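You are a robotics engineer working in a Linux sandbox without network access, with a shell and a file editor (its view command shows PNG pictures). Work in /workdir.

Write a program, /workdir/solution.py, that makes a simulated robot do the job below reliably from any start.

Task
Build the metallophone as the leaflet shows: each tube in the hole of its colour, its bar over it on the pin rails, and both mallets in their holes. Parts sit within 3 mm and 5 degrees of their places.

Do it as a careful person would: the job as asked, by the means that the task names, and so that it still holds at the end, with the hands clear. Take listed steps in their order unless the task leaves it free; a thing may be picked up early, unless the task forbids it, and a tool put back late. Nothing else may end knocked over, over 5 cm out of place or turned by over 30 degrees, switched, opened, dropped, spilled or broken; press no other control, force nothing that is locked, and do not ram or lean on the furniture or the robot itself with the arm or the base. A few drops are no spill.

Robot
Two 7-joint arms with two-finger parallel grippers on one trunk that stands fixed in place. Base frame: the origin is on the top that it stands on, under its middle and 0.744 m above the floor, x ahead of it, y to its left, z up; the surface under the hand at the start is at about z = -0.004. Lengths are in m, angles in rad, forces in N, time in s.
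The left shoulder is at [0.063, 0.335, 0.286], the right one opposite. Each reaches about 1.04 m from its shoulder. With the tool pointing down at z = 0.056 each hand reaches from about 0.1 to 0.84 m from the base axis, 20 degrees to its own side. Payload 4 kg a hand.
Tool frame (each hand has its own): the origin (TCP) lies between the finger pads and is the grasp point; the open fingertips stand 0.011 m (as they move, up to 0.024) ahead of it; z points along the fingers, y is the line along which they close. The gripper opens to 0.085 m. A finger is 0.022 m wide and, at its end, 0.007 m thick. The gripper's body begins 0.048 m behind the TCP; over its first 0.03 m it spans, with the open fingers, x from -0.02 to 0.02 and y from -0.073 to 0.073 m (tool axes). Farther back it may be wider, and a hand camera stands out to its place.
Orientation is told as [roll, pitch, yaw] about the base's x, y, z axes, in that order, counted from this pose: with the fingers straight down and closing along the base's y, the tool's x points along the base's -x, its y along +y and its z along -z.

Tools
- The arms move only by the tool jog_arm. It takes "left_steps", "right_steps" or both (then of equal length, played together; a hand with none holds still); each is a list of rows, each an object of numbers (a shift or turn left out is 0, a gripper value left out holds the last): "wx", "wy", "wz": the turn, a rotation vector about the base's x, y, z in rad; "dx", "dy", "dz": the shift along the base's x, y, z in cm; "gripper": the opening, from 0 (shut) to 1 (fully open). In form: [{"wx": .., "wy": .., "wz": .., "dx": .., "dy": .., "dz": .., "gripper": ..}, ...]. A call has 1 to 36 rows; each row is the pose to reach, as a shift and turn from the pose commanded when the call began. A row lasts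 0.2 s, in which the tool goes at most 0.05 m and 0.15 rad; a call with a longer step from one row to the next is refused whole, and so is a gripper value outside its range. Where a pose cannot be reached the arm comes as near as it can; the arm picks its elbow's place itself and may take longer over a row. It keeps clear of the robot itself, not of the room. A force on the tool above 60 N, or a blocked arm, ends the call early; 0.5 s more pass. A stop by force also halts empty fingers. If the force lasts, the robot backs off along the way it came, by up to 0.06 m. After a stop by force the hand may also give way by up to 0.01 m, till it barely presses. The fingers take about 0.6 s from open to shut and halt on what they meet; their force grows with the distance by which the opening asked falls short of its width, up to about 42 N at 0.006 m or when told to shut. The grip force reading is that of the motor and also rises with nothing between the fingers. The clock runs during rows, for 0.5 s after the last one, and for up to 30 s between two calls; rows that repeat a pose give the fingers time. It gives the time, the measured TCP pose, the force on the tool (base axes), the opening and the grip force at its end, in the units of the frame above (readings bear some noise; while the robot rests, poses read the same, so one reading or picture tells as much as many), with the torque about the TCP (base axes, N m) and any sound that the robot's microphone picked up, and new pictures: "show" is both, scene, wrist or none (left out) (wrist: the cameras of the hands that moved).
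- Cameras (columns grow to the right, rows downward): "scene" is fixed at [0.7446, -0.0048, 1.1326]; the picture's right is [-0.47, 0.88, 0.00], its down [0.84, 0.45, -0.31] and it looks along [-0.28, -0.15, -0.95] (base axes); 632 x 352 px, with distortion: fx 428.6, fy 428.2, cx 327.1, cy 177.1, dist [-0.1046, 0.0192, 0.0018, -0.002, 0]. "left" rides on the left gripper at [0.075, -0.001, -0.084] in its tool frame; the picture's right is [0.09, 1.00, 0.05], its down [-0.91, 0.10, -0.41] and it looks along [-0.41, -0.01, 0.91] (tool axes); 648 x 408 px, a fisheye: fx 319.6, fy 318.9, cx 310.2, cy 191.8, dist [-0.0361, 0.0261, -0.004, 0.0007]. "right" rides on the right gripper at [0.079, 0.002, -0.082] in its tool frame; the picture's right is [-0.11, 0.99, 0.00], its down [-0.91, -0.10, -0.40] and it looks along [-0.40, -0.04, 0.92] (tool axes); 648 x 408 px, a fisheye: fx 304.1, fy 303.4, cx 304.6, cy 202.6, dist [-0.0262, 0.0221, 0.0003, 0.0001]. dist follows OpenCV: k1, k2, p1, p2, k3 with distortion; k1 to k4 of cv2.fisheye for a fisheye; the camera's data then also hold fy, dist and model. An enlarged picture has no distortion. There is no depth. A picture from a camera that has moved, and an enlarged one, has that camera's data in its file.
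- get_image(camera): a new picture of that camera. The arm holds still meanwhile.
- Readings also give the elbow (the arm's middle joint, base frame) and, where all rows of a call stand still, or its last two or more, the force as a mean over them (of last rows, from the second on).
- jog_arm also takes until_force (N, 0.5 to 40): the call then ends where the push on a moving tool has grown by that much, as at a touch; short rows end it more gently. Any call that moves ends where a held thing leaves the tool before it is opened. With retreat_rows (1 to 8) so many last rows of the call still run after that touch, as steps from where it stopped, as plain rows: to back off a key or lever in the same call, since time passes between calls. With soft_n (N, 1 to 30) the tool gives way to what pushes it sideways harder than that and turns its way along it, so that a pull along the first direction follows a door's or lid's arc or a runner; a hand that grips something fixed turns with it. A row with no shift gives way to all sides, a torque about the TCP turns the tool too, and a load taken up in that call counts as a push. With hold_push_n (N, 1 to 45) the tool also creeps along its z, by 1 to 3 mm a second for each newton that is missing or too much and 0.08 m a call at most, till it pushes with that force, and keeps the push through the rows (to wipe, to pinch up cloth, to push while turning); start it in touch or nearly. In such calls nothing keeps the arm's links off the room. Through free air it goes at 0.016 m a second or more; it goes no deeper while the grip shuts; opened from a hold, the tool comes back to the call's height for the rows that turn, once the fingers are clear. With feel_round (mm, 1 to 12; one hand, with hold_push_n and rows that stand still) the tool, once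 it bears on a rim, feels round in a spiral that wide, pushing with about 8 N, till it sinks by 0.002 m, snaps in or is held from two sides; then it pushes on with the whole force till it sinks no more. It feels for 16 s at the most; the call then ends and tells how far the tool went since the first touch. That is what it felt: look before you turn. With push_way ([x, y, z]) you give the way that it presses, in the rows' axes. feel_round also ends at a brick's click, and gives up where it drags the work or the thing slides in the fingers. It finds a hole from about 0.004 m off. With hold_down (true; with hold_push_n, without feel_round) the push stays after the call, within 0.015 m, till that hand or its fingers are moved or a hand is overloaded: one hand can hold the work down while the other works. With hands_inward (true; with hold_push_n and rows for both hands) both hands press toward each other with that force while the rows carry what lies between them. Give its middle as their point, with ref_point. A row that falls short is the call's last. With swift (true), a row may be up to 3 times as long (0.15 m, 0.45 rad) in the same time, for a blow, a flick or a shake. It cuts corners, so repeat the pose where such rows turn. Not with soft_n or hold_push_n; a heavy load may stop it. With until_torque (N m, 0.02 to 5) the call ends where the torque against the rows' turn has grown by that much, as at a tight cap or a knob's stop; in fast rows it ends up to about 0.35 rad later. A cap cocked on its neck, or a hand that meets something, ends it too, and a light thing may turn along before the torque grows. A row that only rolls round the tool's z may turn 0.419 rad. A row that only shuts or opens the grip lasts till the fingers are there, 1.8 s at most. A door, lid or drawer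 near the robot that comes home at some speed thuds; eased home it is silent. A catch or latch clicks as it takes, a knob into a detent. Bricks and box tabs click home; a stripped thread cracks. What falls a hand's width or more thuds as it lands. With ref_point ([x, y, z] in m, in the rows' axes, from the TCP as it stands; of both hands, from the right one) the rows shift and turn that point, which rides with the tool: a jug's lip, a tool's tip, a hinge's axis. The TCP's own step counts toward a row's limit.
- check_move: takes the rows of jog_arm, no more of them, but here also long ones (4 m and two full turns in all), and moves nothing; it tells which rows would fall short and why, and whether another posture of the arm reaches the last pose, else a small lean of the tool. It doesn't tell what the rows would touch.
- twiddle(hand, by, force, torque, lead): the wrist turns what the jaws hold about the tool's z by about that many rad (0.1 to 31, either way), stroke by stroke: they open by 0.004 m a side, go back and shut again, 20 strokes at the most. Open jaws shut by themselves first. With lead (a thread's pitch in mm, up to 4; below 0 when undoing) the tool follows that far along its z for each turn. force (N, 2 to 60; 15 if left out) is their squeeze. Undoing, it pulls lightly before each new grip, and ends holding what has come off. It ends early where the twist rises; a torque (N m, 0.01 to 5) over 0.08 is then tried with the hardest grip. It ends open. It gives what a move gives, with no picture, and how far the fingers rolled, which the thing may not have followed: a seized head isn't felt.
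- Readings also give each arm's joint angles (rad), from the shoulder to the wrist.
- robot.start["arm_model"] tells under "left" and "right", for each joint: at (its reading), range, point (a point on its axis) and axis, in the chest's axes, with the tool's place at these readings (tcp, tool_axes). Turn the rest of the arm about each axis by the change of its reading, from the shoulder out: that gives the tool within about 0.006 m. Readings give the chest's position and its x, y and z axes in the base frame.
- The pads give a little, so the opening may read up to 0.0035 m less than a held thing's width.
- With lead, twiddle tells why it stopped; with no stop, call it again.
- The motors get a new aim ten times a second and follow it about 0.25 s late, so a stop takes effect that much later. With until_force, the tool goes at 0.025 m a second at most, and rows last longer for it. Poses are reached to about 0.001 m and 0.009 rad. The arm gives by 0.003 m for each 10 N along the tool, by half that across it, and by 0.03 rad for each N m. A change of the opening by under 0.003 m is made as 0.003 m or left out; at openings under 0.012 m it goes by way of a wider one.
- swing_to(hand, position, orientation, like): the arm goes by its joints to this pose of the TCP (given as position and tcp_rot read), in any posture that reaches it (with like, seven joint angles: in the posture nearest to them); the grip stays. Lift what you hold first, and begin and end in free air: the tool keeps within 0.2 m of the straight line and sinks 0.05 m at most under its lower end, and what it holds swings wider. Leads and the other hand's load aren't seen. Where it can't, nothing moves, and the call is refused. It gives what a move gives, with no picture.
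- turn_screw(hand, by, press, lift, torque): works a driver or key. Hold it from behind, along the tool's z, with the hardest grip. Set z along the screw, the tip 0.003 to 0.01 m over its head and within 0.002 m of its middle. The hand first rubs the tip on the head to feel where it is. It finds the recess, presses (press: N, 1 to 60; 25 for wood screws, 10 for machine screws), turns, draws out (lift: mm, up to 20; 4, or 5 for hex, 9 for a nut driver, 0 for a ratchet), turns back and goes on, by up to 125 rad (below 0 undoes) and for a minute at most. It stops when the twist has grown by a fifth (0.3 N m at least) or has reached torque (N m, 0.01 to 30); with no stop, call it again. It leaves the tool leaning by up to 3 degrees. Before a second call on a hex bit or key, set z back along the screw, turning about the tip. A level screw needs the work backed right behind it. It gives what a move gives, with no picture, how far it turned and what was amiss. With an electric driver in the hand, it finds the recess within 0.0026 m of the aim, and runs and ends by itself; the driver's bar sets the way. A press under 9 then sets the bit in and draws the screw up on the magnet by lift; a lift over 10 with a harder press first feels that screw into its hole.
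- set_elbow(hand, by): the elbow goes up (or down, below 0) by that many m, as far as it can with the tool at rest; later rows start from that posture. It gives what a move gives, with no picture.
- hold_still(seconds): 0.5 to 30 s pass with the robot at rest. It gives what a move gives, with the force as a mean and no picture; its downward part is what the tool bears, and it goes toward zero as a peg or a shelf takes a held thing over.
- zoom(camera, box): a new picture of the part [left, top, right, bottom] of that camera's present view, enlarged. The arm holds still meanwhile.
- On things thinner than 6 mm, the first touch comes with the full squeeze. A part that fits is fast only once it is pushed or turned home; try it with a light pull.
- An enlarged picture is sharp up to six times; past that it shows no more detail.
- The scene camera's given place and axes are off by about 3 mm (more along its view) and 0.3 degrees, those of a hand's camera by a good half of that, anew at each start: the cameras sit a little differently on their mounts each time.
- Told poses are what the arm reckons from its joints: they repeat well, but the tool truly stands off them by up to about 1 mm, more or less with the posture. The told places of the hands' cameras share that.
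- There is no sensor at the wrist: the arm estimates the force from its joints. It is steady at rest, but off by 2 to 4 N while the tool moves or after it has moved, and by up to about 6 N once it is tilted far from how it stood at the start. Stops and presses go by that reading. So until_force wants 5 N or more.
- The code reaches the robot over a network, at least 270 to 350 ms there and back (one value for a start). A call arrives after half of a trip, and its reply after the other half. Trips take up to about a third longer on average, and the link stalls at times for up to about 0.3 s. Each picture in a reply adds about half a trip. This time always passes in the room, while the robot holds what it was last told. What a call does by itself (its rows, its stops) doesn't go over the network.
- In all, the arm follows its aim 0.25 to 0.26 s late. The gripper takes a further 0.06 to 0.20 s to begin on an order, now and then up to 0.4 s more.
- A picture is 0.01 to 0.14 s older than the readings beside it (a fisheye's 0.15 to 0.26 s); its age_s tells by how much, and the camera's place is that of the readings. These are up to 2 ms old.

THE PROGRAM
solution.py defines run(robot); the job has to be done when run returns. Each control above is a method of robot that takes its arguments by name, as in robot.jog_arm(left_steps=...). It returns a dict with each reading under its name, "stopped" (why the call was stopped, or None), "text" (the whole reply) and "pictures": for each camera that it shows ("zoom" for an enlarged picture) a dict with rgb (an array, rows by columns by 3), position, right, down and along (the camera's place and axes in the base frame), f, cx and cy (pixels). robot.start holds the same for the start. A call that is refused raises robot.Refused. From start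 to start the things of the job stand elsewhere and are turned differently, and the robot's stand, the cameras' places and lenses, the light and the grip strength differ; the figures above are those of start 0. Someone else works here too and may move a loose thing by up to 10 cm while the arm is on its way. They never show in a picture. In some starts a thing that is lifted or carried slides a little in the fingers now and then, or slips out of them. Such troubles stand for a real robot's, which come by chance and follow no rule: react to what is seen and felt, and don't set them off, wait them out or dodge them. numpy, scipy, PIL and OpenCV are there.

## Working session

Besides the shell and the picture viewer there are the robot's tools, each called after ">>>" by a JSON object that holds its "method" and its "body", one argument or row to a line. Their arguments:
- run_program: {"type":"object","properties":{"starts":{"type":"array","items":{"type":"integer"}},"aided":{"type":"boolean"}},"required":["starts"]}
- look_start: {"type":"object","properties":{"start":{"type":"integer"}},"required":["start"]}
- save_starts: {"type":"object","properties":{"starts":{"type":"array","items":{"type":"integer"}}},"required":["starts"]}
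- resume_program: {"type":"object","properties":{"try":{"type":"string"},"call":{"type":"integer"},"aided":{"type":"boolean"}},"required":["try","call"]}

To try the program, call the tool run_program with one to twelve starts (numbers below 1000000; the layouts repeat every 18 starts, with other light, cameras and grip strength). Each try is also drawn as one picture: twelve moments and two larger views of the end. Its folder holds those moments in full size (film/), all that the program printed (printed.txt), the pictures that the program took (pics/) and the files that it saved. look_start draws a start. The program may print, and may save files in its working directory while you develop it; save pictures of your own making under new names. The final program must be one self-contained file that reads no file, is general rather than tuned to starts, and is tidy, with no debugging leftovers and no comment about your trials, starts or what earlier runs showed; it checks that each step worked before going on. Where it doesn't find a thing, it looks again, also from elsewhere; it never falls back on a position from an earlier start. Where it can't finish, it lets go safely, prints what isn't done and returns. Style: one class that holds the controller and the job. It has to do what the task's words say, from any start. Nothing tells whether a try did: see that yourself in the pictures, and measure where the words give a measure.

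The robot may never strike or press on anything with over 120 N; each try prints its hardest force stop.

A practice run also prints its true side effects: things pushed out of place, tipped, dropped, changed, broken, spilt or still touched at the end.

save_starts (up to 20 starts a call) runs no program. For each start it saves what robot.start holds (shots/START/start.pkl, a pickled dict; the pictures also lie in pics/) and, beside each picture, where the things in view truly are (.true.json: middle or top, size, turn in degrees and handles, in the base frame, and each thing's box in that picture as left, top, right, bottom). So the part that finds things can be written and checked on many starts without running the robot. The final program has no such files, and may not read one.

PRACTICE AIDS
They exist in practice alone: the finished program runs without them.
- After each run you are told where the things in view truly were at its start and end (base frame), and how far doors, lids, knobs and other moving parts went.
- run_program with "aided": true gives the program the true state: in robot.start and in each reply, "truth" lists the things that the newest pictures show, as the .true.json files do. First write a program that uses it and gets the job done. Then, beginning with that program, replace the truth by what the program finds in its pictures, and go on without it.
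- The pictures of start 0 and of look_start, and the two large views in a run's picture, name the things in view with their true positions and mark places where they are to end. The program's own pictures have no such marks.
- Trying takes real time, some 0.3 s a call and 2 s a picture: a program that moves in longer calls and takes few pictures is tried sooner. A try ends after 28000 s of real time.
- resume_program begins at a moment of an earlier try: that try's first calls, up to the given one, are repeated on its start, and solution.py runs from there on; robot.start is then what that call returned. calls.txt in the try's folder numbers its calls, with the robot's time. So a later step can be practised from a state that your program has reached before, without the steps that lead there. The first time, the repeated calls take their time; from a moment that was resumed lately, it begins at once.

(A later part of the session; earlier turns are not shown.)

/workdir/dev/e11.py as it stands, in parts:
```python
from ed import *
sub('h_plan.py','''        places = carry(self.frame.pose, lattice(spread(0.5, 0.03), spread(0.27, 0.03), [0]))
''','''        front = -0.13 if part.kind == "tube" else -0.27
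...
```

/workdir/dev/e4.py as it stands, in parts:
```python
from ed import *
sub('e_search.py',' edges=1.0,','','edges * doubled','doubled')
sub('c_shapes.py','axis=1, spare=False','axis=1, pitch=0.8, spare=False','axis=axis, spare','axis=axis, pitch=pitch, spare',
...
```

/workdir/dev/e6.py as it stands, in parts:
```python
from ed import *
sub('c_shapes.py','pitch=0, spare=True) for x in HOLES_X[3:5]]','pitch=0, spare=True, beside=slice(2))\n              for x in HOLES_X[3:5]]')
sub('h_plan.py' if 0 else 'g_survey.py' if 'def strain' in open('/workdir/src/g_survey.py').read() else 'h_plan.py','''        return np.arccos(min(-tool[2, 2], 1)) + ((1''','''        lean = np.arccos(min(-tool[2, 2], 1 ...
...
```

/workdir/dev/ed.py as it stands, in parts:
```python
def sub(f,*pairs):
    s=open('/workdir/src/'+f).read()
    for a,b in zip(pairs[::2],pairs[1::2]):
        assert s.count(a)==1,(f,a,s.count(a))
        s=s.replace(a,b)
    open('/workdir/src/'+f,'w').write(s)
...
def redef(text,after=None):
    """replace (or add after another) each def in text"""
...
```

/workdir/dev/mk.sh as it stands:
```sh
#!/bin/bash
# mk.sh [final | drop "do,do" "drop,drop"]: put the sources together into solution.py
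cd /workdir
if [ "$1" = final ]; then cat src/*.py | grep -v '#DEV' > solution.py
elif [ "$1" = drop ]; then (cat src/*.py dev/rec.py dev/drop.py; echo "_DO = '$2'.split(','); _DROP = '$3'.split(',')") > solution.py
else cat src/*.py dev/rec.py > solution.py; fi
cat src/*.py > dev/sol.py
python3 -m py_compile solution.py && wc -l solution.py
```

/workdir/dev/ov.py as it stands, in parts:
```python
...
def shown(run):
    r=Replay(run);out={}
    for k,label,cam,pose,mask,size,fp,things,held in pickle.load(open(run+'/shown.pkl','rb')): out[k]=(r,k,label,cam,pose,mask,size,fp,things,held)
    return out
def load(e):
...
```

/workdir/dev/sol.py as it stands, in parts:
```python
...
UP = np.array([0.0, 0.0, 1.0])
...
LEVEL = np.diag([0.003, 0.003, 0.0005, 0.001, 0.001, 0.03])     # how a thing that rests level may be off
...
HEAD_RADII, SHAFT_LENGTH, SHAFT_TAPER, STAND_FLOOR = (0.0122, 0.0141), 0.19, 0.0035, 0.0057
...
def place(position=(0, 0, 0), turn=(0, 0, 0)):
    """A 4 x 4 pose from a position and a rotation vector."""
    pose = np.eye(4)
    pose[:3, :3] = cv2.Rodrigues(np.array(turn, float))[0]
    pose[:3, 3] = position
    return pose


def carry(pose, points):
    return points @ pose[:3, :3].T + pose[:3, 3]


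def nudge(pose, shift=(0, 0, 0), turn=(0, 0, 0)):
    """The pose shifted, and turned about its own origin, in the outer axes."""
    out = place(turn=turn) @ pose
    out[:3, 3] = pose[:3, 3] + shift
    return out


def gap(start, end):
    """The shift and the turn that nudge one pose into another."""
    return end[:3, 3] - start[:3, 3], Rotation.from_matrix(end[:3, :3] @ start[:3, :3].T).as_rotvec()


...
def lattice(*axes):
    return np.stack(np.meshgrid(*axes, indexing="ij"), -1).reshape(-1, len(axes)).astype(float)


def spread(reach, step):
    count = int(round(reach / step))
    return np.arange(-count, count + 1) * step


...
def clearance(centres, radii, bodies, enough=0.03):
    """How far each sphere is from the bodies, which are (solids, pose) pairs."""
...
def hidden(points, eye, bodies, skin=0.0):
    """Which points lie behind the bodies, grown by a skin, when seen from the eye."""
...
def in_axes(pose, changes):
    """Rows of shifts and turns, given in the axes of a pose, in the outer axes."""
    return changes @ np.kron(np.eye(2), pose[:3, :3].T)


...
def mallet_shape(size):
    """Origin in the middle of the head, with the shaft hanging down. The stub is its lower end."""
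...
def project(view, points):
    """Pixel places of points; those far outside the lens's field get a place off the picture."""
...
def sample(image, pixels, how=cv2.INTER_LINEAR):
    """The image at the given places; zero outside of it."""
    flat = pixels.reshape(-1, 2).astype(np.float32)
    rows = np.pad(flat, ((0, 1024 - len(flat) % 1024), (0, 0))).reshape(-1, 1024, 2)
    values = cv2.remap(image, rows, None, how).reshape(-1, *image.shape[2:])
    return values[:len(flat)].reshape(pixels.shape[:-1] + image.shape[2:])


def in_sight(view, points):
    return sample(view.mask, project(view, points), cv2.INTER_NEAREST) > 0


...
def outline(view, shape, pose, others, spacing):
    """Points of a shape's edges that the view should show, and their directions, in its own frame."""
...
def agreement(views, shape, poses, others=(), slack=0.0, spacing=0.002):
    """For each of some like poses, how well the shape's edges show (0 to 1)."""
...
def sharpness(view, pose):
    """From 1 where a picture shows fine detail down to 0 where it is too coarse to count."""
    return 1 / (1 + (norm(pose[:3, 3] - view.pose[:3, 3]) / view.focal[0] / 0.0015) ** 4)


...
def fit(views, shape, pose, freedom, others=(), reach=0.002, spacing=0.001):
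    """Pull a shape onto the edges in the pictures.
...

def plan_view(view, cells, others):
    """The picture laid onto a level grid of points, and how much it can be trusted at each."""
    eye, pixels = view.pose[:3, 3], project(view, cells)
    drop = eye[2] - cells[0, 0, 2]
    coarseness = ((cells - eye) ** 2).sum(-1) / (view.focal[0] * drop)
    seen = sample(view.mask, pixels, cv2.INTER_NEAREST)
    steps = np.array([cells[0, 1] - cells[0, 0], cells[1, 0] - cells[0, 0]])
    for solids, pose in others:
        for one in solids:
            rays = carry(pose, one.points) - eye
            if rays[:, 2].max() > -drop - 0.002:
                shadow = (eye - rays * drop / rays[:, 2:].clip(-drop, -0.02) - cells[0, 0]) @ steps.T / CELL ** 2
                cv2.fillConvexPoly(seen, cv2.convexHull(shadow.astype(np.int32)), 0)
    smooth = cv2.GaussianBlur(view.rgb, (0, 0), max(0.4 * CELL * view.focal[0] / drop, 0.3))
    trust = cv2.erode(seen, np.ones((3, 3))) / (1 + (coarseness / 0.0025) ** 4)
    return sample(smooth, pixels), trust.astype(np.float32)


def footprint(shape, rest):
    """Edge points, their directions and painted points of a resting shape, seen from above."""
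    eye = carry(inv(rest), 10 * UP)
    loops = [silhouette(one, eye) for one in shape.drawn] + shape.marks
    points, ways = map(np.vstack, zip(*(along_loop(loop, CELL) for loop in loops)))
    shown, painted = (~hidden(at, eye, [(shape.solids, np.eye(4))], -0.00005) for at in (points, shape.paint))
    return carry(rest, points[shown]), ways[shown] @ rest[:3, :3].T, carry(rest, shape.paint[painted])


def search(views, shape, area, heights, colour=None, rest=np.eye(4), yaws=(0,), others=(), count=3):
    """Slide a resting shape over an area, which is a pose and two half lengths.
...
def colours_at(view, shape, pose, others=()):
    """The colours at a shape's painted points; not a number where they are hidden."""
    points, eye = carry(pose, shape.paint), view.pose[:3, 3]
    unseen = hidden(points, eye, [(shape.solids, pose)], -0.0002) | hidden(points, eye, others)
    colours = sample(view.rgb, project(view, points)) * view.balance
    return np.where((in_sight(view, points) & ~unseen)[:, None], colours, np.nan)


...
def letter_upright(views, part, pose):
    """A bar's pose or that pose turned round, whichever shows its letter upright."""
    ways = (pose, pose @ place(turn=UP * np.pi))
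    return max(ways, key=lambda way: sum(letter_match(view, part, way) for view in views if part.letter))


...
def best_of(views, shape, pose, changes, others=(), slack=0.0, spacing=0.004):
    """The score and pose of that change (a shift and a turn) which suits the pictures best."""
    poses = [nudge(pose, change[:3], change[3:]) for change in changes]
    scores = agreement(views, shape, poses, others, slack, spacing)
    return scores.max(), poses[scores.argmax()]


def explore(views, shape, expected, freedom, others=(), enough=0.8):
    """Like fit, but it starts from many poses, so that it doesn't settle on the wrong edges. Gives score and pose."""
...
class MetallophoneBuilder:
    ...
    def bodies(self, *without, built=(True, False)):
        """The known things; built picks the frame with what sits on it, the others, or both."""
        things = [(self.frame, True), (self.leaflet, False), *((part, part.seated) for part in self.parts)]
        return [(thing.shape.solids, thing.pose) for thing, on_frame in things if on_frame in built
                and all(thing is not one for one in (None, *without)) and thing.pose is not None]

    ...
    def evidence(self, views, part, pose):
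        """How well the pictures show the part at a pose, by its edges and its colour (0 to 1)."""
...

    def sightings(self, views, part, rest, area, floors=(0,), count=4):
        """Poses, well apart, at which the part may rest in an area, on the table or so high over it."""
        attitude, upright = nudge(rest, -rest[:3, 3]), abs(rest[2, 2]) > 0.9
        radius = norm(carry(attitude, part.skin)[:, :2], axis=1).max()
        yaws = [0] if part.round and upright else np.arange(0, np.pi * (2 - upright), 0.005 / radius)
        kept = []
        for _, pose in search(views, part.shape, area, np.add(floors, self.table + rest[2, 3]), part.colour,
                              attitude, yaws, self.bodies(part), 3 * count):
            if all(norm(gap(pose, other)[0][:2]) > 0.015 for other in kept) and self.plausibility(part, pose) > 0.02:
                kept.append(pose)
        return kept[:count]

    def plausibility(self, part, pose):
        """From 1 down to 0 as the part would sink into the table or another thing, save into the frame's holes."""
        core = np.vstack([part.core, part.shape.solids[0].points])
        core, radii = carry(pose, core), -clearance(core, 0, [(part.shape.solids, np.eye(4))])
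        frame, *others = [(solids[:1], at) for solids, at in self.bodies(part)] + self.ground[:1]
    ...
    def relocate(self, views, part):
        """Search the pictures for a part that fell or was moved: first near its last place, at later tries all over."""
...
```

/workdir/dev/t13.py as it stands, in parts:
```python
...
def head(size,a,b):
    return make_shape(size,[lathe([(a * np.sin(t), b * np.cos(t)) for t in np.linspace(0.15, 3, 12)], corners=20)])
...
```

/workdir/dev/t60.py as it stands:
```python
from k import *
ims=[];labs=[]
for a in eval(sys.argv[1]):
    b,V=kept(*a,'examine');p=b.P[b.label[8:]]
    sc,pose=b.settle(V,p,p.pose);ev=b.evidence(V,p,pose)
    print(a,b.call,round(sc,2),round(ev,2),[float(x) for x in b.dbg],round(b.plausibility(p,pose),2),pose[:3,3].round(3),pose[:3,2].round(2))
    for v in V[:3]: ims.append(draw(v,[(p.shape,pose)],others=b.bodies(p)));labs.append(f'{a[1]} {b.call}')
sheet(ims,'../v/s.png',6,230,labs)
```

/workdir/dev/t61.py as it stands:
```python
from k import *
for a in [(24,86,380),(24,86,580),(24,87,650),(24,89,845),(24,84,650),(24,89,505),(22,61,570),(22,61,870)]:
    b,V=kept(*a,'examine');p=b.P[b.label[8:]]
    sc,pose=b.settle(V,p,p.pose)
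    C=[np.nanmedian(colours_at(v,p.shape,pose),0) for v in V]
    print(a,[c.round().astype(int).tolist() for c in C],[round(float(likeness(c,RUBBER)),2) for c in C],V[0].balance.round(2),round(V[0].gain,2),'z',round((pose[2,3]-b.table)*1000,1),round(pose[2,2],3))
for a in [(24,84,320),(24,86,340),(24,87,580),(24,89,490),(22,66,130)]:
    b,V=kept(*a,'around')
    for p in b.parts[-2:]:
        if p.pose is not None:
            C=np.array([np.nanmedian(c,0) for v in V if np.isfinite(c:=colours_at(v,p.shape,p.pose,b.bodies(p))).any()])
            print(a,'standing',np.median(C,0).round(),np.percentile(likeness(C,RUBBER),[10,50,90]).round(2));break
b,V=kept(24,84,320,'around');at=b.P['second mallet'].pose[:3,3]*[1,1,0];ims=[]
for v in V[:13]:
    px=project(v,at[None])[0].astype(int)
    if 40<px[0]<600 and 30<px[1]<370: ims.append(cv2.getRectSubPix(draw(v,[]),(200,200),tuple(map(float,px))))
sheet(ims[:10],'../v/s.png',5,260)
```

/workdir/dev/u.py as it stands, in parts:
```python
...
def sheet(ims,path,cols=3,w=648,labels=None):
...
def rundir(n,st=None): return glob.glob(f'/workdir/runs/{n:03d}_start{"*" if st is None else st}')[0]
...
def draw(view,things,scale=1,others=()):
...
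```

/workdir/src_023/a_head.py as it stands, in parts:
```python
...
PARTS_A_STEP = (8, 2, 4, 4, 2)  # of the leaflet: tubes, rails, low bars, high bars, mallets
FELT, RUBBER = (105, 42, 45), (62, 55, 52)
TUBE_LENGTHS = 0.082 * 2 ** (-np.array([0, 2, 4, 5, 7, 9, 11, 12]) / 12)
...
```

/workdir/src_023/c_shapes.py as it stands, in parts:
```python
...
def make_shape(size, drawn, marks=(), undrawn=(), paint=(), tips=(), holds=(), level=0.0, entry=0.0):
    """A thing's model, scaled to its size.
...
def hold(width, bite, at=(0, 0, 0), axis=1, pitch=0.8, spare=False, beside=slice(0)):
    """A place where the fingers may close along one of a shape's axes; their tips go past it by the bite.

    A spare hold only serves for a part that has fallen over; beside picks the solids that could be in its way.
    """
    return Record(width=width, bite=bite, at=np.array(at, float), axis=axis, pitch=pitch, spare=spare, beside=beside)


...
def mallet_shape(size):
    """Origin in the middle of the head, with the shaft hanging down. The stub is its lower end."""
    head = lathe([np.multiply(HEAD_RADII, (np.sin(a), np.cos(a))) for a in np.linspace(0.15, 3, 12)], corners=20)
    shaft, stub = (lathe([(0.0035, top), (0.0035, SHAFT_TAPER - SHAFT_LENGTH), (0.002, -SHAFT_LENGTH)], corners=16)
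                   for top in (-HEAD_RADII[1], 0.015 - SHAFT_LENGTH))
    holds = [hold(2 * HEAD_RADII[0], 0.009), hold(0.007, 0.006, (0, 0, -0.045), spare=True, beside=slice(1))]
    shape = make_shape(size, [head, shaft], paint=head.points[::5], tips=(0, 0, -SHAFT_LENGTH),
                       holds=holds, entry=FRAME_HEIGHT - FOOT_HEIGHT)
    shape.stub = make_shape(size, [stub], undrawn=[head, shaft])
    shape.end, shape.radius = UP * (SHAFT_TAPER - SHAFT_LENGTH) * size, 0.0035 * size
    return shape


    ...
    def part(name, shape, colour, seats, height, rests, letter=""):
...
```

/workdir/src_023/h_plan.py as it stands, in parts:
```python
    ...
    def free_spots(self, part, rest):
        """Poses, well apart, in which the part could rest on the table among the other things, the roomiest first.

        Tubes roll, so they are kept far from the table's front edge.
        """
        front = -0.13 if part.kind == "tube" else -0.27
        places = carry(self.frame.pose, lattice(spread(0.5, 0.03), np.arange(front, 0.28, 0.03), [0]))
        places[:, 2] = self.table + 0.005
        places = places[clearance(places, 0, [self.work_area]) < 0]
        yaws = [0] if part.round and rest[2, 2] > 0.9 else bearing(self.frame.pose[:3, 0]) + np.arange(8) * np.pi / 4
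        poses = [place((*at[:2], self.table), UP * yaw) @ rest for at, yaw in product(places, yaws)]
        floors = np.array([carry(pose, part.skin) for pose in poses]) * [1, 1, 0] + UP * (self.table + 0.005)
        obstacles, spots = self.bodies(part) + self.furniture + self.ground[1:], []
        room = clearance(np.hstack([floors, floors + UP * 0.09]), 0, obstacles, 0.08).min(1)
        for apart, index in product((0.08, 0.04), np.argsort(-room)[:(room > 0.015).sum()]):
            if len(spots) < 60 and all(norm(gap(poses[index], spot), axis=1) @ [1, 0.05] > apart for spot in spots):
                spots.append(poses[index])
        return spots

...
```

View /workdir/v/s.png

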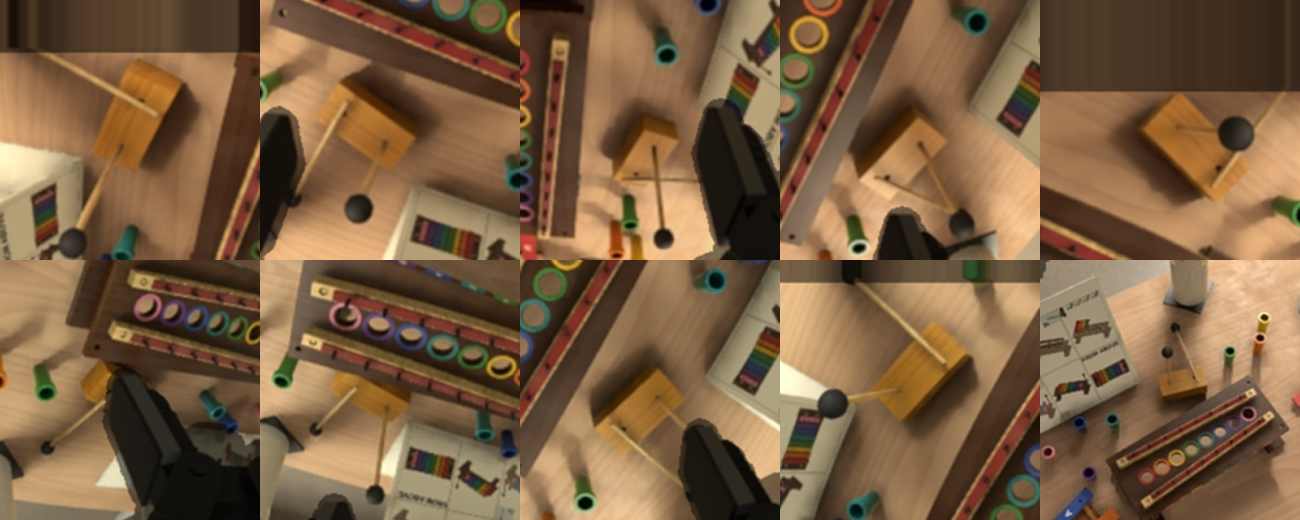

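```bash
cd /workdir/dev; python3 - <<'E'
from ed import *
sub('c_shapes.py','paint=head.points[::5]','paint=head.points[::3]',
'''    holds = [hold(2 * HEAD_RADII[0], 0.009), hold(0.007, 0.006, (0, 0, -0.045), spare=True, beside=slice(1))]
''','''    holds = [hold(2 * HEAD_RADII[0], 0.009)]
    holds += [hold(0.007, 0.006, (0, 0, -down), spare=True, beside=slice(1)) for down in (0.045, 0.14)]
''',
'''    shape.stub = make_shape(size, [stub], undrawn=[head, shaft])
''','''    shape.head = make_shape(size, [head], paint=head.points[::3])
    shape.stub = make_shape(size, [stub], undrawn=[head, shaft])
''')
redef('''
def follow_shaft(views, shape, head, others):
    """The pose of a fallen mallet whose head is at a known place. Its shaft may point anywhere, and lean on something."""
    turns = np.pad(lattice(spread(0.6, 0.04), spread(0.26, 0.02), [0]), ((0, 0), (3, 0)))
    level = [place(head, UP * yaw) @ place(turn=(np.pi / 2, 0, 0)) for yaw in np.arange(12) * np.pi / 6]
    return max((best_of(views, shape, pose, in_axes(pose, turns), others, 0.0015, 0.008) for pose in level), key=first_item)[1]
''','explore')
redef('''
    def sightings(self, views, part, rest, area, floors=(0,), count=4):
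        """Poses, well apart, at which the part may rest in an area, on the table or so high over it."""
        attitude, upright, others = nudge(rest, -rest[:3, 3]), abs(rest[2, 2]) > 0.9, self.bodies(part)
        by_head = part.kind == "mallet" and not upright
        radius = norm(carry(attitude, part.skin)[:, :2], axis=1).max()
        yaws = [0] if by_head or part.round and upright else np.arange(0, np.pi * (2 - upright), 0.005 / radius)
        kept = []
        for _, pose in search(views, part.shape.head if by_head else part.shape, area, np.add(floors, self.table + rest[2, 3]),
                              part.colour, attitude, yaws, others, 3 * count):
            if len(kept) < count and all(norm(gap(pose, other)[0][:2]) > 0.015 for other in kept):
                pose = follow_shaft(views, part.shape, pose[:3, 3], others) if by_head else pose
                if self.plausibility(part, pose) > 0.02:
                    kept.append(pose)
        return kept
''')
E
./mk.sh; cat > t62.py <<'E'
from k import *
from multiprocessing import Pool
def one(a):
    b,V=kept(*a,'around');t=time.time()
    p=[p for p in b.parts[-2:] if p.pose is None][-1]
    s=io.StringIO()
    with contextlib.redirect_stdout(s): b.relocate(V,p)
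    L=s.getvalue().split('\n');L=sorted([l for l in L if 'maybe' in l],reverse=True)
    print(a,b.call,p.searches,round(time.time()-t),len(L),'|'.join(l[9:] for l in L[:2]),flush=True)
if __name__=='__main__': Pool(2).map(one,eval(sys.argv[1]),1)
E
timeout 570 python3 t62.py "[(24,84,280),(24,86,300),(24,86,400),(24,86,530),(24,87,545),(24,87,860),(24,89,455),(24,84,600)]"
```

```text
1909 solution.py
(24, 86, 300) 354 1 33 8 0.64 [0.0, 0.18] 0 [ 0.084 -0.243  0.003] 0.03|0.34 [0.17, 0.32] 0 [0.025 0.029 0.006] -0.04
(24, 84, 280) 326 1 34 8 0.56 [0.22, 0.07] 0 [ 0.177 -0.327  0.004] -0.25|0.32 [0.17, 0.46] 0 [0.028 0.029 0.011] -0.19
(24, 86, 530) 577 1 32 8 0.60 [0.0, 0.19] 0 [ 0.185 -0.016  0.003] -0.14|0.35 [0.13, 0.36] 0 [0.033 0.026 0.016] -0.06
(24, 86, 400) 443 2 89 16 0.53 [0.0, 0.64] 1 [ 0.611 -0.078  0.004] 0.06|0.53 [0.0, 0.64] 1 [ 0.611 -0.078  0.004] 0.06
(24, 87, 545) 591 1 105 17 0.30 [0.14, 0.22] 0 [0.044 0.019 0.016] -0.46|0.27 [0.0, 0.38] 0 [0.041 0.034 0.025] -0.17
(24, 87, 860) 908 1 101 16 0.48 [0.21, 0.07] 0 [ 0.175 -0.109  0.009] -0.2|0.47 [0.0, 0.09] 0 [ 0.175 -0.109  0.009] -0.2
(24, 89, 455) 503 1 99 18 0.50 [0.0, 0.16] 0 [ 0.47  -0.236  0.006] 0.03|0.35 [0.09, 0.27] 0 [0.045 0.023 0.025] -0.4
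(24, 84, 600) 650 1 91 18 0.56 [0.25, 0.08] 0 [ 0.178 -0.327  0.005] -0.23|0.52 [0.0, 0.24] 0 [ 0.358 -0.182  0.006] 0.05
```

```bash
cd /workdir/dev; python3 - <<'E'
from ed import *
redef('''
    def sightings(self, views, part, rest, area, floors=(0,), count=4):
        """Poses, well apart, at which the part may rest in an area, on the table or so high over it.

        Of a fallen mallet only the head is searched for; its shaft is left pointing up.
        """
        shape, attitude, kept = part.shape, nudge(rest, -rest[:3, 3]), []
        if part.kind == "mallet" and rest[2, 2] < 0.9:
            shape, attitude = shape.head, place(turn=(np.pi, 0, 0))
        upright, radius = abs(attitude[2, 2]) > 0.9, norm(carry(attitude, part.skin)[:, :2], axis=1).max()
        yaws = [0] if part.round and upright else np.arange(0, np.pi * (2 - upright), 0.005 / radius)
        for _, pose in search(views, shape, area, np.add(floors, self.table + rest[2, 3]), part.colour,
                              attitude, yaws, self.bodies(part), 3 * count):
            if all(norm(gap(pose, other)[0][:2]) > 0.015 for other in kept) and self.plausibility(part, pose) > 0.02:
                kept.append(pose)
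        return kept[:count]

    def settle(self, views, part, guess):
        """The evidence and the pose of a part that lies anyhow, about as guessed or pointing another way."""
        middle, others, found = carry(guess, part.skin).mean(0), self.bodies(part), []
        sharpest = sorted(views, key=lambda view: -sharpness(view, guess) * len(outline(view, part.shape, guess, others, 0.01)[0]))
        guesses = [guess]
        if part.kind == "mallet" and guess[2, 2] < 0.7:
            guesses.append(follow_shaft(sharpest[:8], part.shape, guess[:3, 3], others))
        elif abs(guess[2, 2]) < 0.7:
            guesses.append(place(middle, UP * np.pi) @ place(-middle) @ guess)
        for pose in guesses:
            _, pose = explore(sharpest[:5], part.shape, pose, in_axes(pose, part.unrest), others)
            sunk = self.table - carry(pose, part.shape.solids[0].points)[:, 2].min()
            if sunk > 0.002:
                pose = fit(sharpest[:5], part.shape, nudge(pose, UP * sunk), LEVEL, others)
            found.append((self.evidence(views, part, pose) * self.plausibility(part, pose), pose))
        score, pose = max(found, key=first_item)
        return score, letter_upright(views, part, pose)
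''')
sub('h_plan.py','''        Tubes roll, so they are kept far from the table's front edge.
        """
        front = -0.13 if part.kind == "tube" else -0.27
''','''        What rolls is kept far from the table's front edge.
        """
        front = -0.13 if part.round else -0.27
''','''0.09]), 0, obstacles, 0.08).min(1)
''','''0.09]), 0, obstacles, 0.08).min(1)
        room *= clearance(floors, 0, [self.work_area], 0.08).max(1) < 0.04
''')
E
./mk.sh; cat t51.py; timeout 500 python3 t62.py "[(24,84,280),(24,86,530),(24,87,600),(24,87,860)]";python3 t60.py "[(24,86,380),(24,86,580),(24,87,650),(24,89,845),(24,84,650),(24,87,910)]"
```

```text
1919 solution.py
# fallen parts: is there a plan?
from w import *
import time
from multiprocessing import Pool
KIND=sys.argv[1] if len(sys.argv)>1 else 'tube'
def fallen(seed,kind):
    rng=np.random.default_rng(seed);b=pickle.load(open('/tmp/f_17_%d.pkl'%(28+seed%8),'rb'))
    for p,q in zip(b.parts,make_parts(b.size)): vars(p).update({**vars(q),'pose':p.pose})
    P=[p for p in b.parts if p.kind==kind];part=P[rng.integers(len(P))]
    for p in b.parts:
        if p is part: break
        p.pose=b.free_seats(p)[0];p.seated=True
    obst=b.bodies(part)+b.furniture+b.ground[1:];r=-clearance(part.core,0,[(part.shape.solids,np.eye(4))]);C=np.vstack([part.core]+[o.points for o in part.shape.solids]);r=np.r_[r,np.zeros(len(C)-len(r))]
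    room=lambda T:clearance(carry(T,C),r,obst)
    while True:
        T=place((*part.pose[:2,3]+rng.normal(size=2)*{'tube':.03,'mallet':.12}.get(kind,.02),b.table),UP*(rng.random()*6.283 if part.round else bearing(part.pose[:3,0])+rng.normal()*.1+np.pi*rng.integers(2)))@part.rests[-1]
        if room(T).min()>0: break
    if kind=='tube':
        L=-part.shape.tips[0,2];apex=carry(T,-UP*(L-.0085)*5);step=rng.choice([-1,1])*.001/norm(apex-T[:3,3])
        turn=lambda T,c,a:place(c,UP*a)@place(-c)@T
        for i in range(int(rng.random()*250)):
            N=turn(T,apex,step)
            if room(N).min()<0:
                c=carry(T,C[room(N).argmin()])
                for j in range(int(rng.random()*60)):
                    M=max((turn(T,c,s*.02) for s in(1,-1)),key=lambda M:(carry(M,C)-carry(T,C)).mean(0)@(turn(T,apex,step)-T)[:3,3])
                    if room(M).min()<-.0005: break
                    T=M
                break
            T=N
    part.pose=T;part.disturbed=True
    return b,part,room(T).min()
def one(seed):
    b,p,r=fallen(seed,KIND);t=time.time();g=b.choose_grasp(p);F=inv(b.frame.pose)@p.pose
    s='%d %s room %.0f at %s axis %s'%(seed,p.name,r*1000,F[:2,3].round(2),F[:2,2].round(1))
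    print(s,'%.0fs'%(time.time()-t),'NONE' if not g else ('direct' if not g.spots else 'up' if g.spots[0][2,2]>.9 else 'move')+' w%.0f o%.0f tilt %.1f %.1f'%(g.width*1000,(g.opening-g.width)*1000,np.arccos(-g.tool[2,2]),np.arccos(-g.release.tool[2,2])),flush=True)
if __name__=='__main__': Pool(2).map(one,eval(sys.argv[2]),1)
(24, 86, 530) 577 1 30 8 0.58 [0.63, 0.5] 0 [ 0.185 -0.016  0.004] -0.22|0.35 [0.24, 0.76] 0 [0.027 0.029 0.011] -0.08
(24, 87, 600) 644 2 32 8 0.56 [0.66, 0.41] 0 [ 0.146 -0.047  0.013] 0.07|0.37 [0.26, 0.79] 0 [0.041 0.024 0.013] -0.54
(24, 84, 280) 326 1 77 18 0.54 [0.61, 0.43] 0 [ 0.177 -0.327  0.004] -0.24|0.53 [0.61, 0.4] 0 [ 0.177 -0.327  0.004] -0.25
(24, 87, 860) 908 1 31 8 0.60 [0.65, 0.52] 0 [ 0.176 -0.109  0.01 ] -0.26|0.38 [0.67, 0.44] 0 [ 0.145 -0.046  0.013] -0.98
(24, 86, 380) 388 0.34 0.34 [0.53, 0.14] 1.0 [ 0.611 -0.079  0.005] [-0.13 -0.99  0.06]
(24, 86, 580) 587 0.41 0.41 [0.43, 0.36] 1.0 [ 0.186 -0.015  0.005] [-0.64  0.76  0.06]
(24, 87, 650) 654 0.5 0.5 [0.47, 0.56] 1.0 [ 0.145 -0.047  0.011] [ 0.65 -0.76  0.03]
(24, 89, 845) 850 0.0 0.46 [0.59, 0.28] 0.0 [0.488 0.102 0.006] [-0.6  -0.79  0.12]
(24, 84, 650) 659 0.64 0.64 [0.63, 0.67] 1.0 [ 0.359 -0.183  0.005] [ 0.79 -0.61  0.04]
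(24, 87, 910) 917 0.58 0.58 [0.59, 0.56] 1.0 [ 0.176 -0.109  0.011] [-0.85  0.49 -0.19]
```

```bash
cd /workdir/dev; cat > t63.py <<'E'
from k import *
ims=[]
for a in [(24,86,380),(24,86,580)]:
    b,V=kept(*a,'examine');p=b.P[b.label[8:]]
    sc,pose=b.settle(V,p,p.pose)
    for v in V:
        im=draw(v,[(p.shape,pose)]);c=colours_at(v,p.shape,pose);ok=np.isfinite(c[:,0])
        for x,y in project(v,carry(pose,p.shape.paint[ok])).round().astype(int): im[y,x]=(255,0,255)
        ims.append(cv2.resize(cv2.getRectSubPix(im,(110,110),tuple(map(float,project(v,pose[None,:3,3])[0]))),(220,220),interpolation=0));print(ok.sum(),np.percentile(c[ok],[20,50,80],0).round().tolist())
sheet(ims,'../v/s.png',6,220)
E
python3 t63.py
```

```text
39 [[39.0, 33.0, 29.0], [68.0, 49.0, 36.0], [120.0, 85.0, 57.0]]
47 [[44.0, 37.0, 35.0], [98.0, 66.0, 46.0], [127.0, 91.0, 57.0]]
51 [[36.0, 31.0, 29.0], [86.0, 56.0, 35.0], [120.0, 84.0, 58.0]]
39 [[35.0, 30.0, 28.0], [64.0, 54.0, 49.0], [168.0, 138.0, 105.0]]
53 [[48.0, 41.0, 36.0], [103.0, 78.0, 58.0], [188.0, 143.0, 100.0]]
51 [[45.0, 40.0, 39.0], [116.0, 84.0, 57.0], [188.0, 142.0, 99.0]]
```

View /workdir/v/s.png

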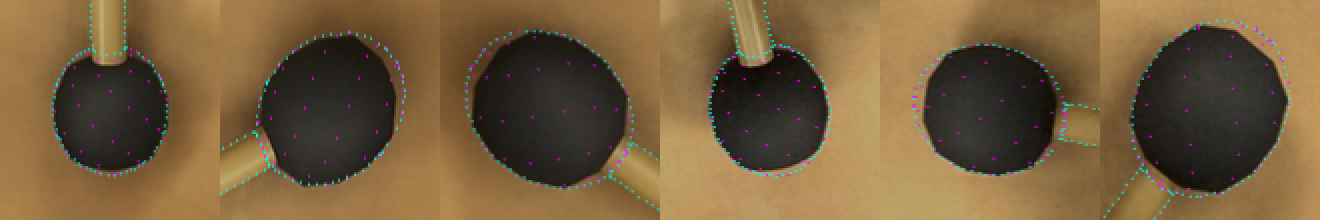

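```bash
cd /workdir/dev; python3 - <<'E'
from ed import *
sub('c_shapes.py','[head, shaft], paint=head.points[::3]','[head, shaft], paint=head.points[::9] / 2','[head], paint=head.points[::3]','[head], paint=head.points[::9] / 2')
redef('''
def paint_shows(shape, eye):
    """Which painted points an eye in the shape's frame sees. Those deep inside tell of a colour on all sides."""
    own = [(shape.solids, np.eye(4))]
    return ~hidden(shape.paint, eye, own, -0.0002) | (clearance(shape.paint, 0, own) < -0.004)
''','plan_view')
sub('e_search.py','''    shown, painted = (~hidden(at, eye, [(shape.solids, np.eye(4))], -0.00005) for at in (points, shape.paint))
    return carry(rest, points[shown]), ways[shown] @ rest[:3, :3].T, carry(rest, shape.paint[painted])
''','''    shown = ~hidden(points, eye, [(shape.solids, np.eye(4))], -0.00005)
    return carry(rest, points[shown]), ways[shown] @ rest[:3, :3].T, carry(rest, shape.paint[paint_shows(shape, eye)])
''','''    unseen = hidden(points, eye, [(shape.solids, pose)], -0.0002) | hidden(points, eye, others)
    colours = sample(view.rgb, project(view, points)) * view.balance
    return np.where((in_sight(view, points) & ~unseen)[:, None], colours, np.nan)
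''','''    seen = in_sight(view, points) & paint_shows(shape, carry(inv(pose), eye)) & ~hidden(points, eye, others)
    return np.where(seen[:, None], sample(view.rgb, project(view, points)) * view.balance, np.nan)
''')
E
./mk.sh; sed -i '/^b,V=kept(24,84,320/,$d' t61.py; python3 t61.py 2>&1 | grep -v -i warn | cut -c1-110 &
cat > t64.py <<'E'
from k import *
import sol
cases={}
for a in [(24,86,380),(24,86,580),(24,87,650),(24,84,650),(22,61,870)]:
    b,V=kept(*a,'examine');p=b.P[b.label[8:]];cases.setdefault('lying',[]).append((b,V,p,b.settle(V,p,p.pose)[1]))
for st in (72,73,77,81):
    S=shown(rundir(23,st));ks=sorted(S)
    for k0,k,k1 in zip(ks,ks[1:],ks[2:]+ks[-1:]):
        name={'held':S[k][-1],'pick':S[k1][-1],'seated':S[k0][-1]}.get(S[k][2])
        if name and 'mallet' in name: b,v,_=load(S[k]);p=b.P[name];cases.setdefault(S[k][2],[]).append((b,[v],p,p.pose))
for R in [(.0122,.0122),(.0122,.0127),(.0122,.0132),(.0122,.0141),(.012,.0127),(.0124,.0127),(.0124,.0124)]:
    sol.HEAD_RADII=R;o=[]
    for k,L in cases.items():
        r=[]
        for b,V,p,pose in L:
            sh=mallet_shape(b.size).head;q=fit(V,sh,pose,np.diag([.003]*3+[0]*3)[:3],(),.002);r.append([agreement(V,sh,[q],(),.0002)[0],gap(pose,q)[0]@pose[:3,2]*1000])
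        o.append('%s %.2f dz %.1f'%(k,*np.mean(r,0)))
    print(R,*o)
E
python3 t64.py; wait
```

```text
1924 solution.py
(24, 86, 380) [[49, 43, 42], [53, 47, 45], [45, 40, 40]] [0.92, 0.97, 0.87] [1.4  1.28 1.37] 0.58 z 11.6 0.059
(24, 86, 580) [[46, 44, 45], [48, 44, 46], [56, 51, 54]] [0.69, 0.72, 0.73] [1.41 1.36 1.53] 0.57 z 12.2 0.058
(24, 87, 650) [[47, 46, 47], [52, 50, 55], [55, 52, 57]] [0.59, 0.48, 0.52] [1.65 1.6  1.88] 0.62 z 12.4 0.032
(24, 89, 845) [[60, 51, 51], [52, 45, 44], [59, 49, 51]] [0.96, 0.93, 0.86] [1.63 1.56 1.65] 0.7 z 11.5 0.124
(24, 84, 650) [[41, 40, 44], [69, 50, 41], [42, 42, 46]] [0.47, 0.31, 0.45] [1.26 1.32 1.53] 0.74 z 11.9 0.043
(24, 89, 505) [[43, 38, 41], [36, 31, 35], [52, 46, 52]] [0.67, 0.56, 0.59] [1.21 1.19 1.36] 0.88 z 10.8 0.044
(22, 61, 570) [[31, 28, 28], [52, 40, 32], [30, 27, 27]] [0.66, 0.42, 0.65] [0.92 0.93 1.01] 0.93 z 12.8 0.043
(22, 61, 870) [[56, 53, 55], [46, 43, 44], [42, 39, 40]] [0.66, 0.73, 0.74] [1.24 1.27 1.37] 0.68 z 12.9 0.047
(24, 84, 320) standing [44. 41. 40.] [0.74 0.8  0.85]
(24, 86, 340) standing [43. 40. 42.] [0.5  0.6  0.76]
(24, 87, 580) standing [45. 42. 44.] [0.58 0.63 0.73]
(24, 89, 490) standing [50. 44. 44.] [0.47 0.73 0.8 ]
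(22, 66, 130) standing [49. 44. 43.] [0.64 0.7  0.74]
(0.0122, 0.0122) lying 0.66 dz -0.2 pick 0.89 dz 2.2 held 0.86 dz 5.2 seated 0.78 dz 1.9
(0.0122, 0.0127) lying 0.71 dz -0.2 pick 0.92 dz 1.8 held 0.89 dz 3.8 seated 0.85 dz 1.8
(0.0122, 0.0132) lying 0.64 dz -0.3 pick 0.93 dz 1.3 held 0.91 dz 2.5 seated 0.87 dz 1.4
(0.0122, 0.0141) lying 0.51 dz -0.0 pick 0.94 dz -0.0 held 0.92 dz 0.2 seated 0.88 dz 0.2
(0.012, 0.0127) lying 0.69 dz -0.2 pick 0.93 dz 3.7 held 0.90 dz 4.7 seated 0.86 dz 3.5
(0.0124, 0.0127) lying 0.72 dz -0.2 pick 0.92 dz -0.1 held 0.88 dz 2.9 seated 0.83 dz 0.2
(0.0124, 0.0124) lying 0.72 dz -0.2 pick 0.89 dz 0.2 held 0.86 dz 3.9 seated 0.79 dz 0.1
```

```bash
cd /workdir/dev; sed -i 's/(62, 55, 52)/(47, 43, 44)/' ../src/a_head.py; ./mk.sh; sed -i 's/^ALL=.*/ALL=[(17,s) for s in range(28,36)]+[(23,s) for s in (72,73,77,81)]/' w.py; timeout 1500 python3 t43.py 2>&1 | cut -c1-150 > /tmp/t43.txt; timeout 2000 python3 t51.py mallet "range(12)" > /tmp/t51.txt 2>&1; cat /tmp/t43.txt /tmp/t51.txt
```

```text
1924 solution.py
Still running in the background as job /tmp/bash_jobs.1000/39725c614cf2 (pid 10255).
```

```bash
sort /tmp/t43.txt; cat /tmp/t51.txt
```

```text
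(17, 28) 42 pink bar 1.53 r p-0.2 r0.27 d0
(17, 28) 43 bad [] margin 0.34 yellow tube 0.72 lowest 0.59
(17, 29) 45 bad [] margin 0.32 second mallet 0.63 lowest 0.52
(17, 29) 72 first rail 4.34 r p-0.4 r0.36 d0; yellow bar 1.29 l p-0.4 r0.00 d7
(17, 30) 44 bad [] margin 0.45 red tube 0.77 lowest 0.53
(17, 30) 47 first rail 1.98 r p-0.0 r-0.36 d0
(17, 31) 36 first rail 1.69 r p0.0 r-0.36 d0
(17, 31) 44 bad [] margin 0.41 orange bar 0.75 lowest 0.55
(17, 32) 42 bad [] margin 0.62 pink tube 0.62 lowest 0.62
(17, 32) 46 pink tube 1.26 r p-0.4 r-0.00 d4
(17, 33) 35 orange bar 1.63 r p-0.4 r-0.00 d7
(17, 33) 42 bad [] margin 0.62 second rail 0.62 lowest 0.62
(17, 34) 30 second rail 1.52 r p-0.0 r-0.27 d0
(17, 34) 39 bad [] margin 0.57 second rail 0.57 lowest 0.57
(17, 35) 36 second rail 1.48 r p-0.0 r0.27 d0; teal bar 1.21 r p-0.2 r0.09 d4; blue bar 1.81 r p-0.4 r0.27 d0
(17, 35) 39 bad [] margin 0.63 second rail 0.63 lowest 0.63
(23, 72) 33 second rail 1.29 r p0.0 r-0.27 d0
(23, 72) 39 bad [] margin 0.46 green tube 0.46 lowest 0.46
(23, 73) 35 
(23, 73) 40 bad [] margin 0.31 orange bar 0.67 lowest 0.63
(23, 77) 37 second rail 1.77 r p-0.0 r-0.36 d0
(23, 77) 39 bad [] margin 0.58 yellow bar 0.58 lowest 0.58
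(23, 81) 37 green tube 1.34 l p-0.4 r-0.00 d4; first rail 1.74 r p0.2 r-0.27 d0
(23, 81) 39 bad [] margin 0.57 green tube 0.57 lowest 0.57
0 second mallet room 30 at [-0.07  0.15] axis [-0.3  0.9] 2s direct w7 o10 tilt 0.8 0.7
1 first mallet room 29 at [0.12 0.4 ] axis [-0. -1.] 5s direct w8 o10 tilt 0.8 0.7
2 second mallet room 30 at [0.11 0.24] axis [-0.9  0.3] 3s direct w7 o10 tilt 0.6 0.9
3 second mallet room 2 at [0.34 0.41] axis [ 1.  -0.1] 119s NONE
4 second mallet room 1 at [0.25 0.26] axis [-0.9 -0.4] 185s NONE
6 first mallet room 26 at [0.12 0.31] axis [0.9 0.5] 46s move w7 o10 tilt 0.0 0.0
7 second mallet room 5 at [0.12 0.22] axis [ 0.8 -0.5] 3s direct w7 o10 tilt 0.5 1.1
8 second mallet room 30 at [0.26 0.37] axis [ 0.4 -0.9] 21s direct w24 o10 tilt 0.8 0.7
5 second mallet room 10 at [-0.11  0.05] axis [ 0.1 -1. ] 179s NONE
10 second mallet room 30 at [0.1  0.29] axis [-1. -0.] 1s direct w7 o10 tilt 0.6 0.9
11 first mallet room 10 at [0.04 0.25] axis [-1.   0.2] 36s move w7 o10 tilt 0.0 0.0
9 first mallet room 30 at [0.02 0.04] axis [-0.5  0.9] 97s NONE
```

```bash
cd /workdir/dev; sed -n '/second mallet left 2030/,$p' ../runs/024_start87/printed.txt | grep -v miss | cut -c1-110 | head -42; echo; sed -n '/second mallet right 920/,/first mallet left/p' ../runs/024_start86/printed.txt | grep -v miss | cut -c1-110 | head -30
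```

```text
second mallet left 2030.3 917 (0, 0.007, -0.8)
   pick 0.74 [0.3, -1.7, -1.0] [-4, -2, -1]
   closed -0.05 [0.1, -0.4, 0.8] [3, 2, 4]
   lean scene -1 1.01 0.15 [0, -6, -11, 0]
   leaned 0.00 [0.0, 0.0, 0.0] [0, -1, 1]
   held 0.81 [0.9, 0.0, -0.4] [0, 0, 0]
   frame 0.81 [-0.2, 0.0, 0.1] [-1, 0, -1]
   held 0.82 [0.0, 0.0, -0.0] [0, 0, 0]
   frame 0.81 [-0.0, -0.0, 0.0] [0, 0, 0]
   sink 7.0 lag -1.0 force -0.3
   sink 11.0 lag -0.3 force 0.3
   held 0.80 [0.0, 0.0, -0.0] [0, 0, 0]
   entered [[-0.5, 0.6, -7.4]]
   sink 24.6 lag -0.6 force 0.2
   sink 38.1 lag -0.6 force 0.0
   sink 51.7 lag -0.6 force 0.5
   sink 65.3 lag -0.3 force 0.5
   sink 78.8 lag -0.9 force -0.3
   sink 92.4 lag 1.0 force 5.2
   frame 0.67 [-0.7, -0.6, 0.9] [3, -1, -4]
   judge second mallet off 3.3 0.34 z -1.4 tilt 0.015
   frame 0.78 [0.9, 0.6, -1.6] [-2, -1, 3]
   judge second mallet off 1.5 0.18 z 1.0 tilt 0.007
   judge second mallet off 0.3 0.78 z 0.7 tilt 0.098
second mallet: it does not sit in its place
  !! mishap at 976
   examine 0.80 [0.0, -0.1, -0.1] [2, 0, 16]
   judge second mallet off 0.4 0.80 z 0.6 tilt 0.098
second mallet right 2151.5 985 (0, 0.025, -1.0)
   pick 0.84 [-0.2, 0.0, 0.8] [1, 0, 2]
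   closed -0.43 [0.6, -0.5, -0.1] [-5, 2, -4]
   lean right -42 1.62 0.21 [-44, -39, -43, -38]
   leaned 0.00 [0.1, 0.0, 1.0] [-12, -40, 1]
   held 0.91 [0.0, 0.0, 0.2] [0, 0, 0]
   frame 0.86 [0.0, 0.1, 0.2] [-2, 2, 1]
   held 0.92 [-0.0, -0.0, -0.0] [0, 0, 0]
   frame 0.86 [0.2, 0.1, -0.1] [0, 0, 0]
   held 0.91 [-0.0, -0.0, -0.0] [0, 0, 0]
   frame 0.86 [-0.3, -0.1, -0.2] [0, 0, 0]
   held 0.91 [0.0, 0.0, 0.0] [0, 0, 0]
   frame 0.86 [0.2, 0.1, 0.2] [0, 0, 0]
   sink 7.0 lag 0.5 force 0.5

second mallet right 920.9 453 (0, 0.024, -0.83)
   pick 0.67 [-0.3, -1.0, 0.4] [7, 0, -2]
   closed -0.57 [-0.1, -0.4, 0.1] [0, 5, 3]
   lean scene 17 1.28 0.29 [17, 8, 15, 16]
   leaned 0.00 [0.0, 0.0, 0.0] [-4, -16, 6]
   held 0.66 [0.9, 0.0, 0.7] [0, 0, 0]
   frame 0.81 [-0.0, 0.0, -0.0] [-1, -1, 0]
   held 0.66 [-0.0, -0.0, -0.0] [0, 0, 0]
   frame 0.82 [-0.0, 0.0, 0.0] [0, 0, 0]
   sink 7.0 lag -0.0 force 1.5
   sink 11.0 lag 0.6 force 1.4
   held 0.66 [0.0, 0.0, 0.0] [0, 0, 0]
   entered [[0.5, -0.9, -7.4]]
   sink 24.1 lag 0.3 force 1.2
   sink 37.3 lag 0.6 force 1.4
   sink 50.4 lag 0.1 force 1.5
   sink 63.5 lag 0.6 force 0.7
   sink 76.6 lag 0.6 force 1.2
   sink 89.8 lag 2.1 force 5.3
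   frame 0.79 [0.1, 0.9, 0.5] [0, -1, 0]
   judge second mallet off 0.4 0.30 z 0.5 tilt 0.014
   frame 0.81 [0.1, -1.1, -1.0] [-1, 1, 0]
   judge second mallet off 0.7 0.81 z 0.2 tilt 0.012
first mallet left 1021.9 513 (0, 0.024, -1.0)
```

```bash
cd /workdir/dev; sed -n '1,60p' ../src/d_vision.py; ./mk.sh final; cd ..; awk 'length>120' solution.py | wc -l;  awk 'length>126' solution.py | wc -l; grep -n ' $' solution.py | head; python3 -m pyflakes solution.py 2>&1 | head; python3 - <<'E'
import re,ast,collections
s=open('/workdir/solution.py').read();T=ast.parse(s)
words=collections.Counter(re.findall(r'\w+',s))
defs=[n.name for n in ast.walk(T) if isinstance(n,ast.FunctionDef)]
loads={n.id for n in ast.walk(T) if isinstance(n,ast.Name) and isinstance(n.ctx,ast.Load)}|{n.attr for n in ast.walk(T) if isinstance(n,ast.Attribute) and isinstance(n.ctx,ast.Load)}
print('unused defs',[d for d in defs if d not in loads])
print('unused names',{n.id for n in ast.walk(T) if isinstance(n,ast.Name) and n.id not in loads},{n.attr for n in ast.walk(T) if isinstance(n,ast.Attribute) and n.attr not in loads})
print('unused record keys',{k.arg for n in ast.walk(T) if isinstance(n,ast.Call) and getattr(n.func,'id','')=='Record' for k in n.keywords if k.arg and k.arg not in loads})
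for f in ast.walk(T):
    if isinstance(f,ast.FunctionDef):
        L={n.id for n in ast.walk(f) if isinstance(n,ast.Name) and isinstance(n.ctx,ast.Load)}
        U=({n.id for n in ast.walk(f) if isinstance(n,ast.Name)}|{a.arg for a in f.args.args})-L-{'_'}
        if U: print(f.name,U)
print([a.asname or a.name for n in T.body if isinstance(n,(ast.Import,ast.ImportFrom)) for a in n.names if (a.asname or a.name) not in loads])
E
```

```text
# ---------------------------------------------------------------- pictures

def make_view(picture, camera):
    """A picture with its lens and its pose; mask is false where it shows nothing of the room."""
    pose = place(picture["position"])
    axes = np.c_[picture["right"], picture["down"], picture["along"]]
    pose[:3, :3] = Rotation.from_matrix(axes).as_matrix()
    rgb = np.asarray(picture["rgb"], np.float32)
    void = cv2.morphologyEx((rgb.max(2) < 1).astype(np.uint8), cv2.MORPH_OPEN, np.ones((5, 5)))
    labels = cv2.connectedComponents(np.pad(void, 1, constant_values=1))[1]
    mask = cv2.erode((labels != labels[0, 0]).astype(np.uint8), np.ones((11, 11)))[1:-1, 1:-1].copy()
    gain = 110 / max(float(np.percentile(rgb.mean(2), 75)), 25)
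    return Record(camera=camera, rgb=rgb * gain, gain=gain, mask=mask,
                  told=pose, pose=pose, fisheye=picture.get("model") == "fisheye",
                  focal=np.array([picture["f"], picture.get("fy", picture["f"])]),
                  middle=np.array([picture["cx"], picture["cy"]]) - 0.5,
                  dist=np.r_[picture.get("dist", []), np.zeros(5)], fields={})


def project(view, points):
    """Pixel places of points; those far outside the lens's field get a place off the picture."""
    x, y, z = np.moveaxis((points - view.pose[:3, 3]) @ view.pose[:3, :3], -1, 0)
    k, off_axis = view.dist, np.hypot(x, y) + 1e-9
    if view.fisheye:
        angle = np.arctan2(off_axis, z)
        square, valid = angle * angle, angle < 1.25
        gain = angle * (1 + square * (k[0] + square * (k[1] + square * (k[2] + square * k[3])))) / off_axis
        u, v = x * gain, y * gain
    else:
        valid = z > 0.7 * off_axis
        x, y = x / np.where(valid, z, 1), y / np.where(valid, z, 1)
        square = x * x + y * y
        gain = 1 + square * (k[0] + square * (k[1] + square * k[4]))
        u = x * gain + 2 * k[2] * x * y + k[3] * (square + 2 * x * x)
        v = y * gain + 2 * k[3] * x * y + k[2] * (square + 2 * y * y)
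    return np.where(valid[..., None], np.stack([u, v], -1) * view.focal + view.middle, -999.0)


def sample(image, pixels, how=cv2.INTER_LINEAR):
    """The image at the given places; zero outside of it."""
    flat = pixels.reshape(-1, 2).astype(np.float32)
    rows = np.pad(flat, ((0, 1024 - len(flat) % 1024), (0, 0))).reshape(-1, 1024, 2)
    values = cv2.remap(image, rows, None, how).reshape(-1, *image.shape[2:])
    return values[:len(flat)].reshape(pixels.shape[:-1] + image.shape[2:])


def in_sight(view, points):
    return sample(view.mask, project(view, points), cv2.INTER_NEAREST) > 0


def edge_field(rgb, blur):
    """Edge directions as vectors of the doubled angle; their length nears 1 at a clear edge."""
    smooth = cv2.GaussianBlur(rgb, (0, 0), blur) * (2.5 * np.hypot(blur, 0.8))
    across, down = (cv2.Scharr(smooth, -1, *order, scale=1 / 32) for order in ((1, 0), (0, 1)))
    xx, yy, xy = (np.einsum("ijk,ijk->ij", a, b) for a, b in ((across, across), (down, down), (across, down)))
    return np.dstack([xx - yy, 2 * xy]) / (xx + yy + EDGE_CONTRAST ** 2)[..., None]


def field_of(view, blur):
    blur = 2 ** (round(2 * np.log2(max(blur, 0.7))) / 2)
1848 solution.py
33
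10
1374:        balls = [part.pose[:2, 3] for part in self.parts 
python3.13: No module named pyflakes
unused defs ['run', '__init__']
unused names {'_'} set()
unused record keys set()
confirm {'self'}
[]
```

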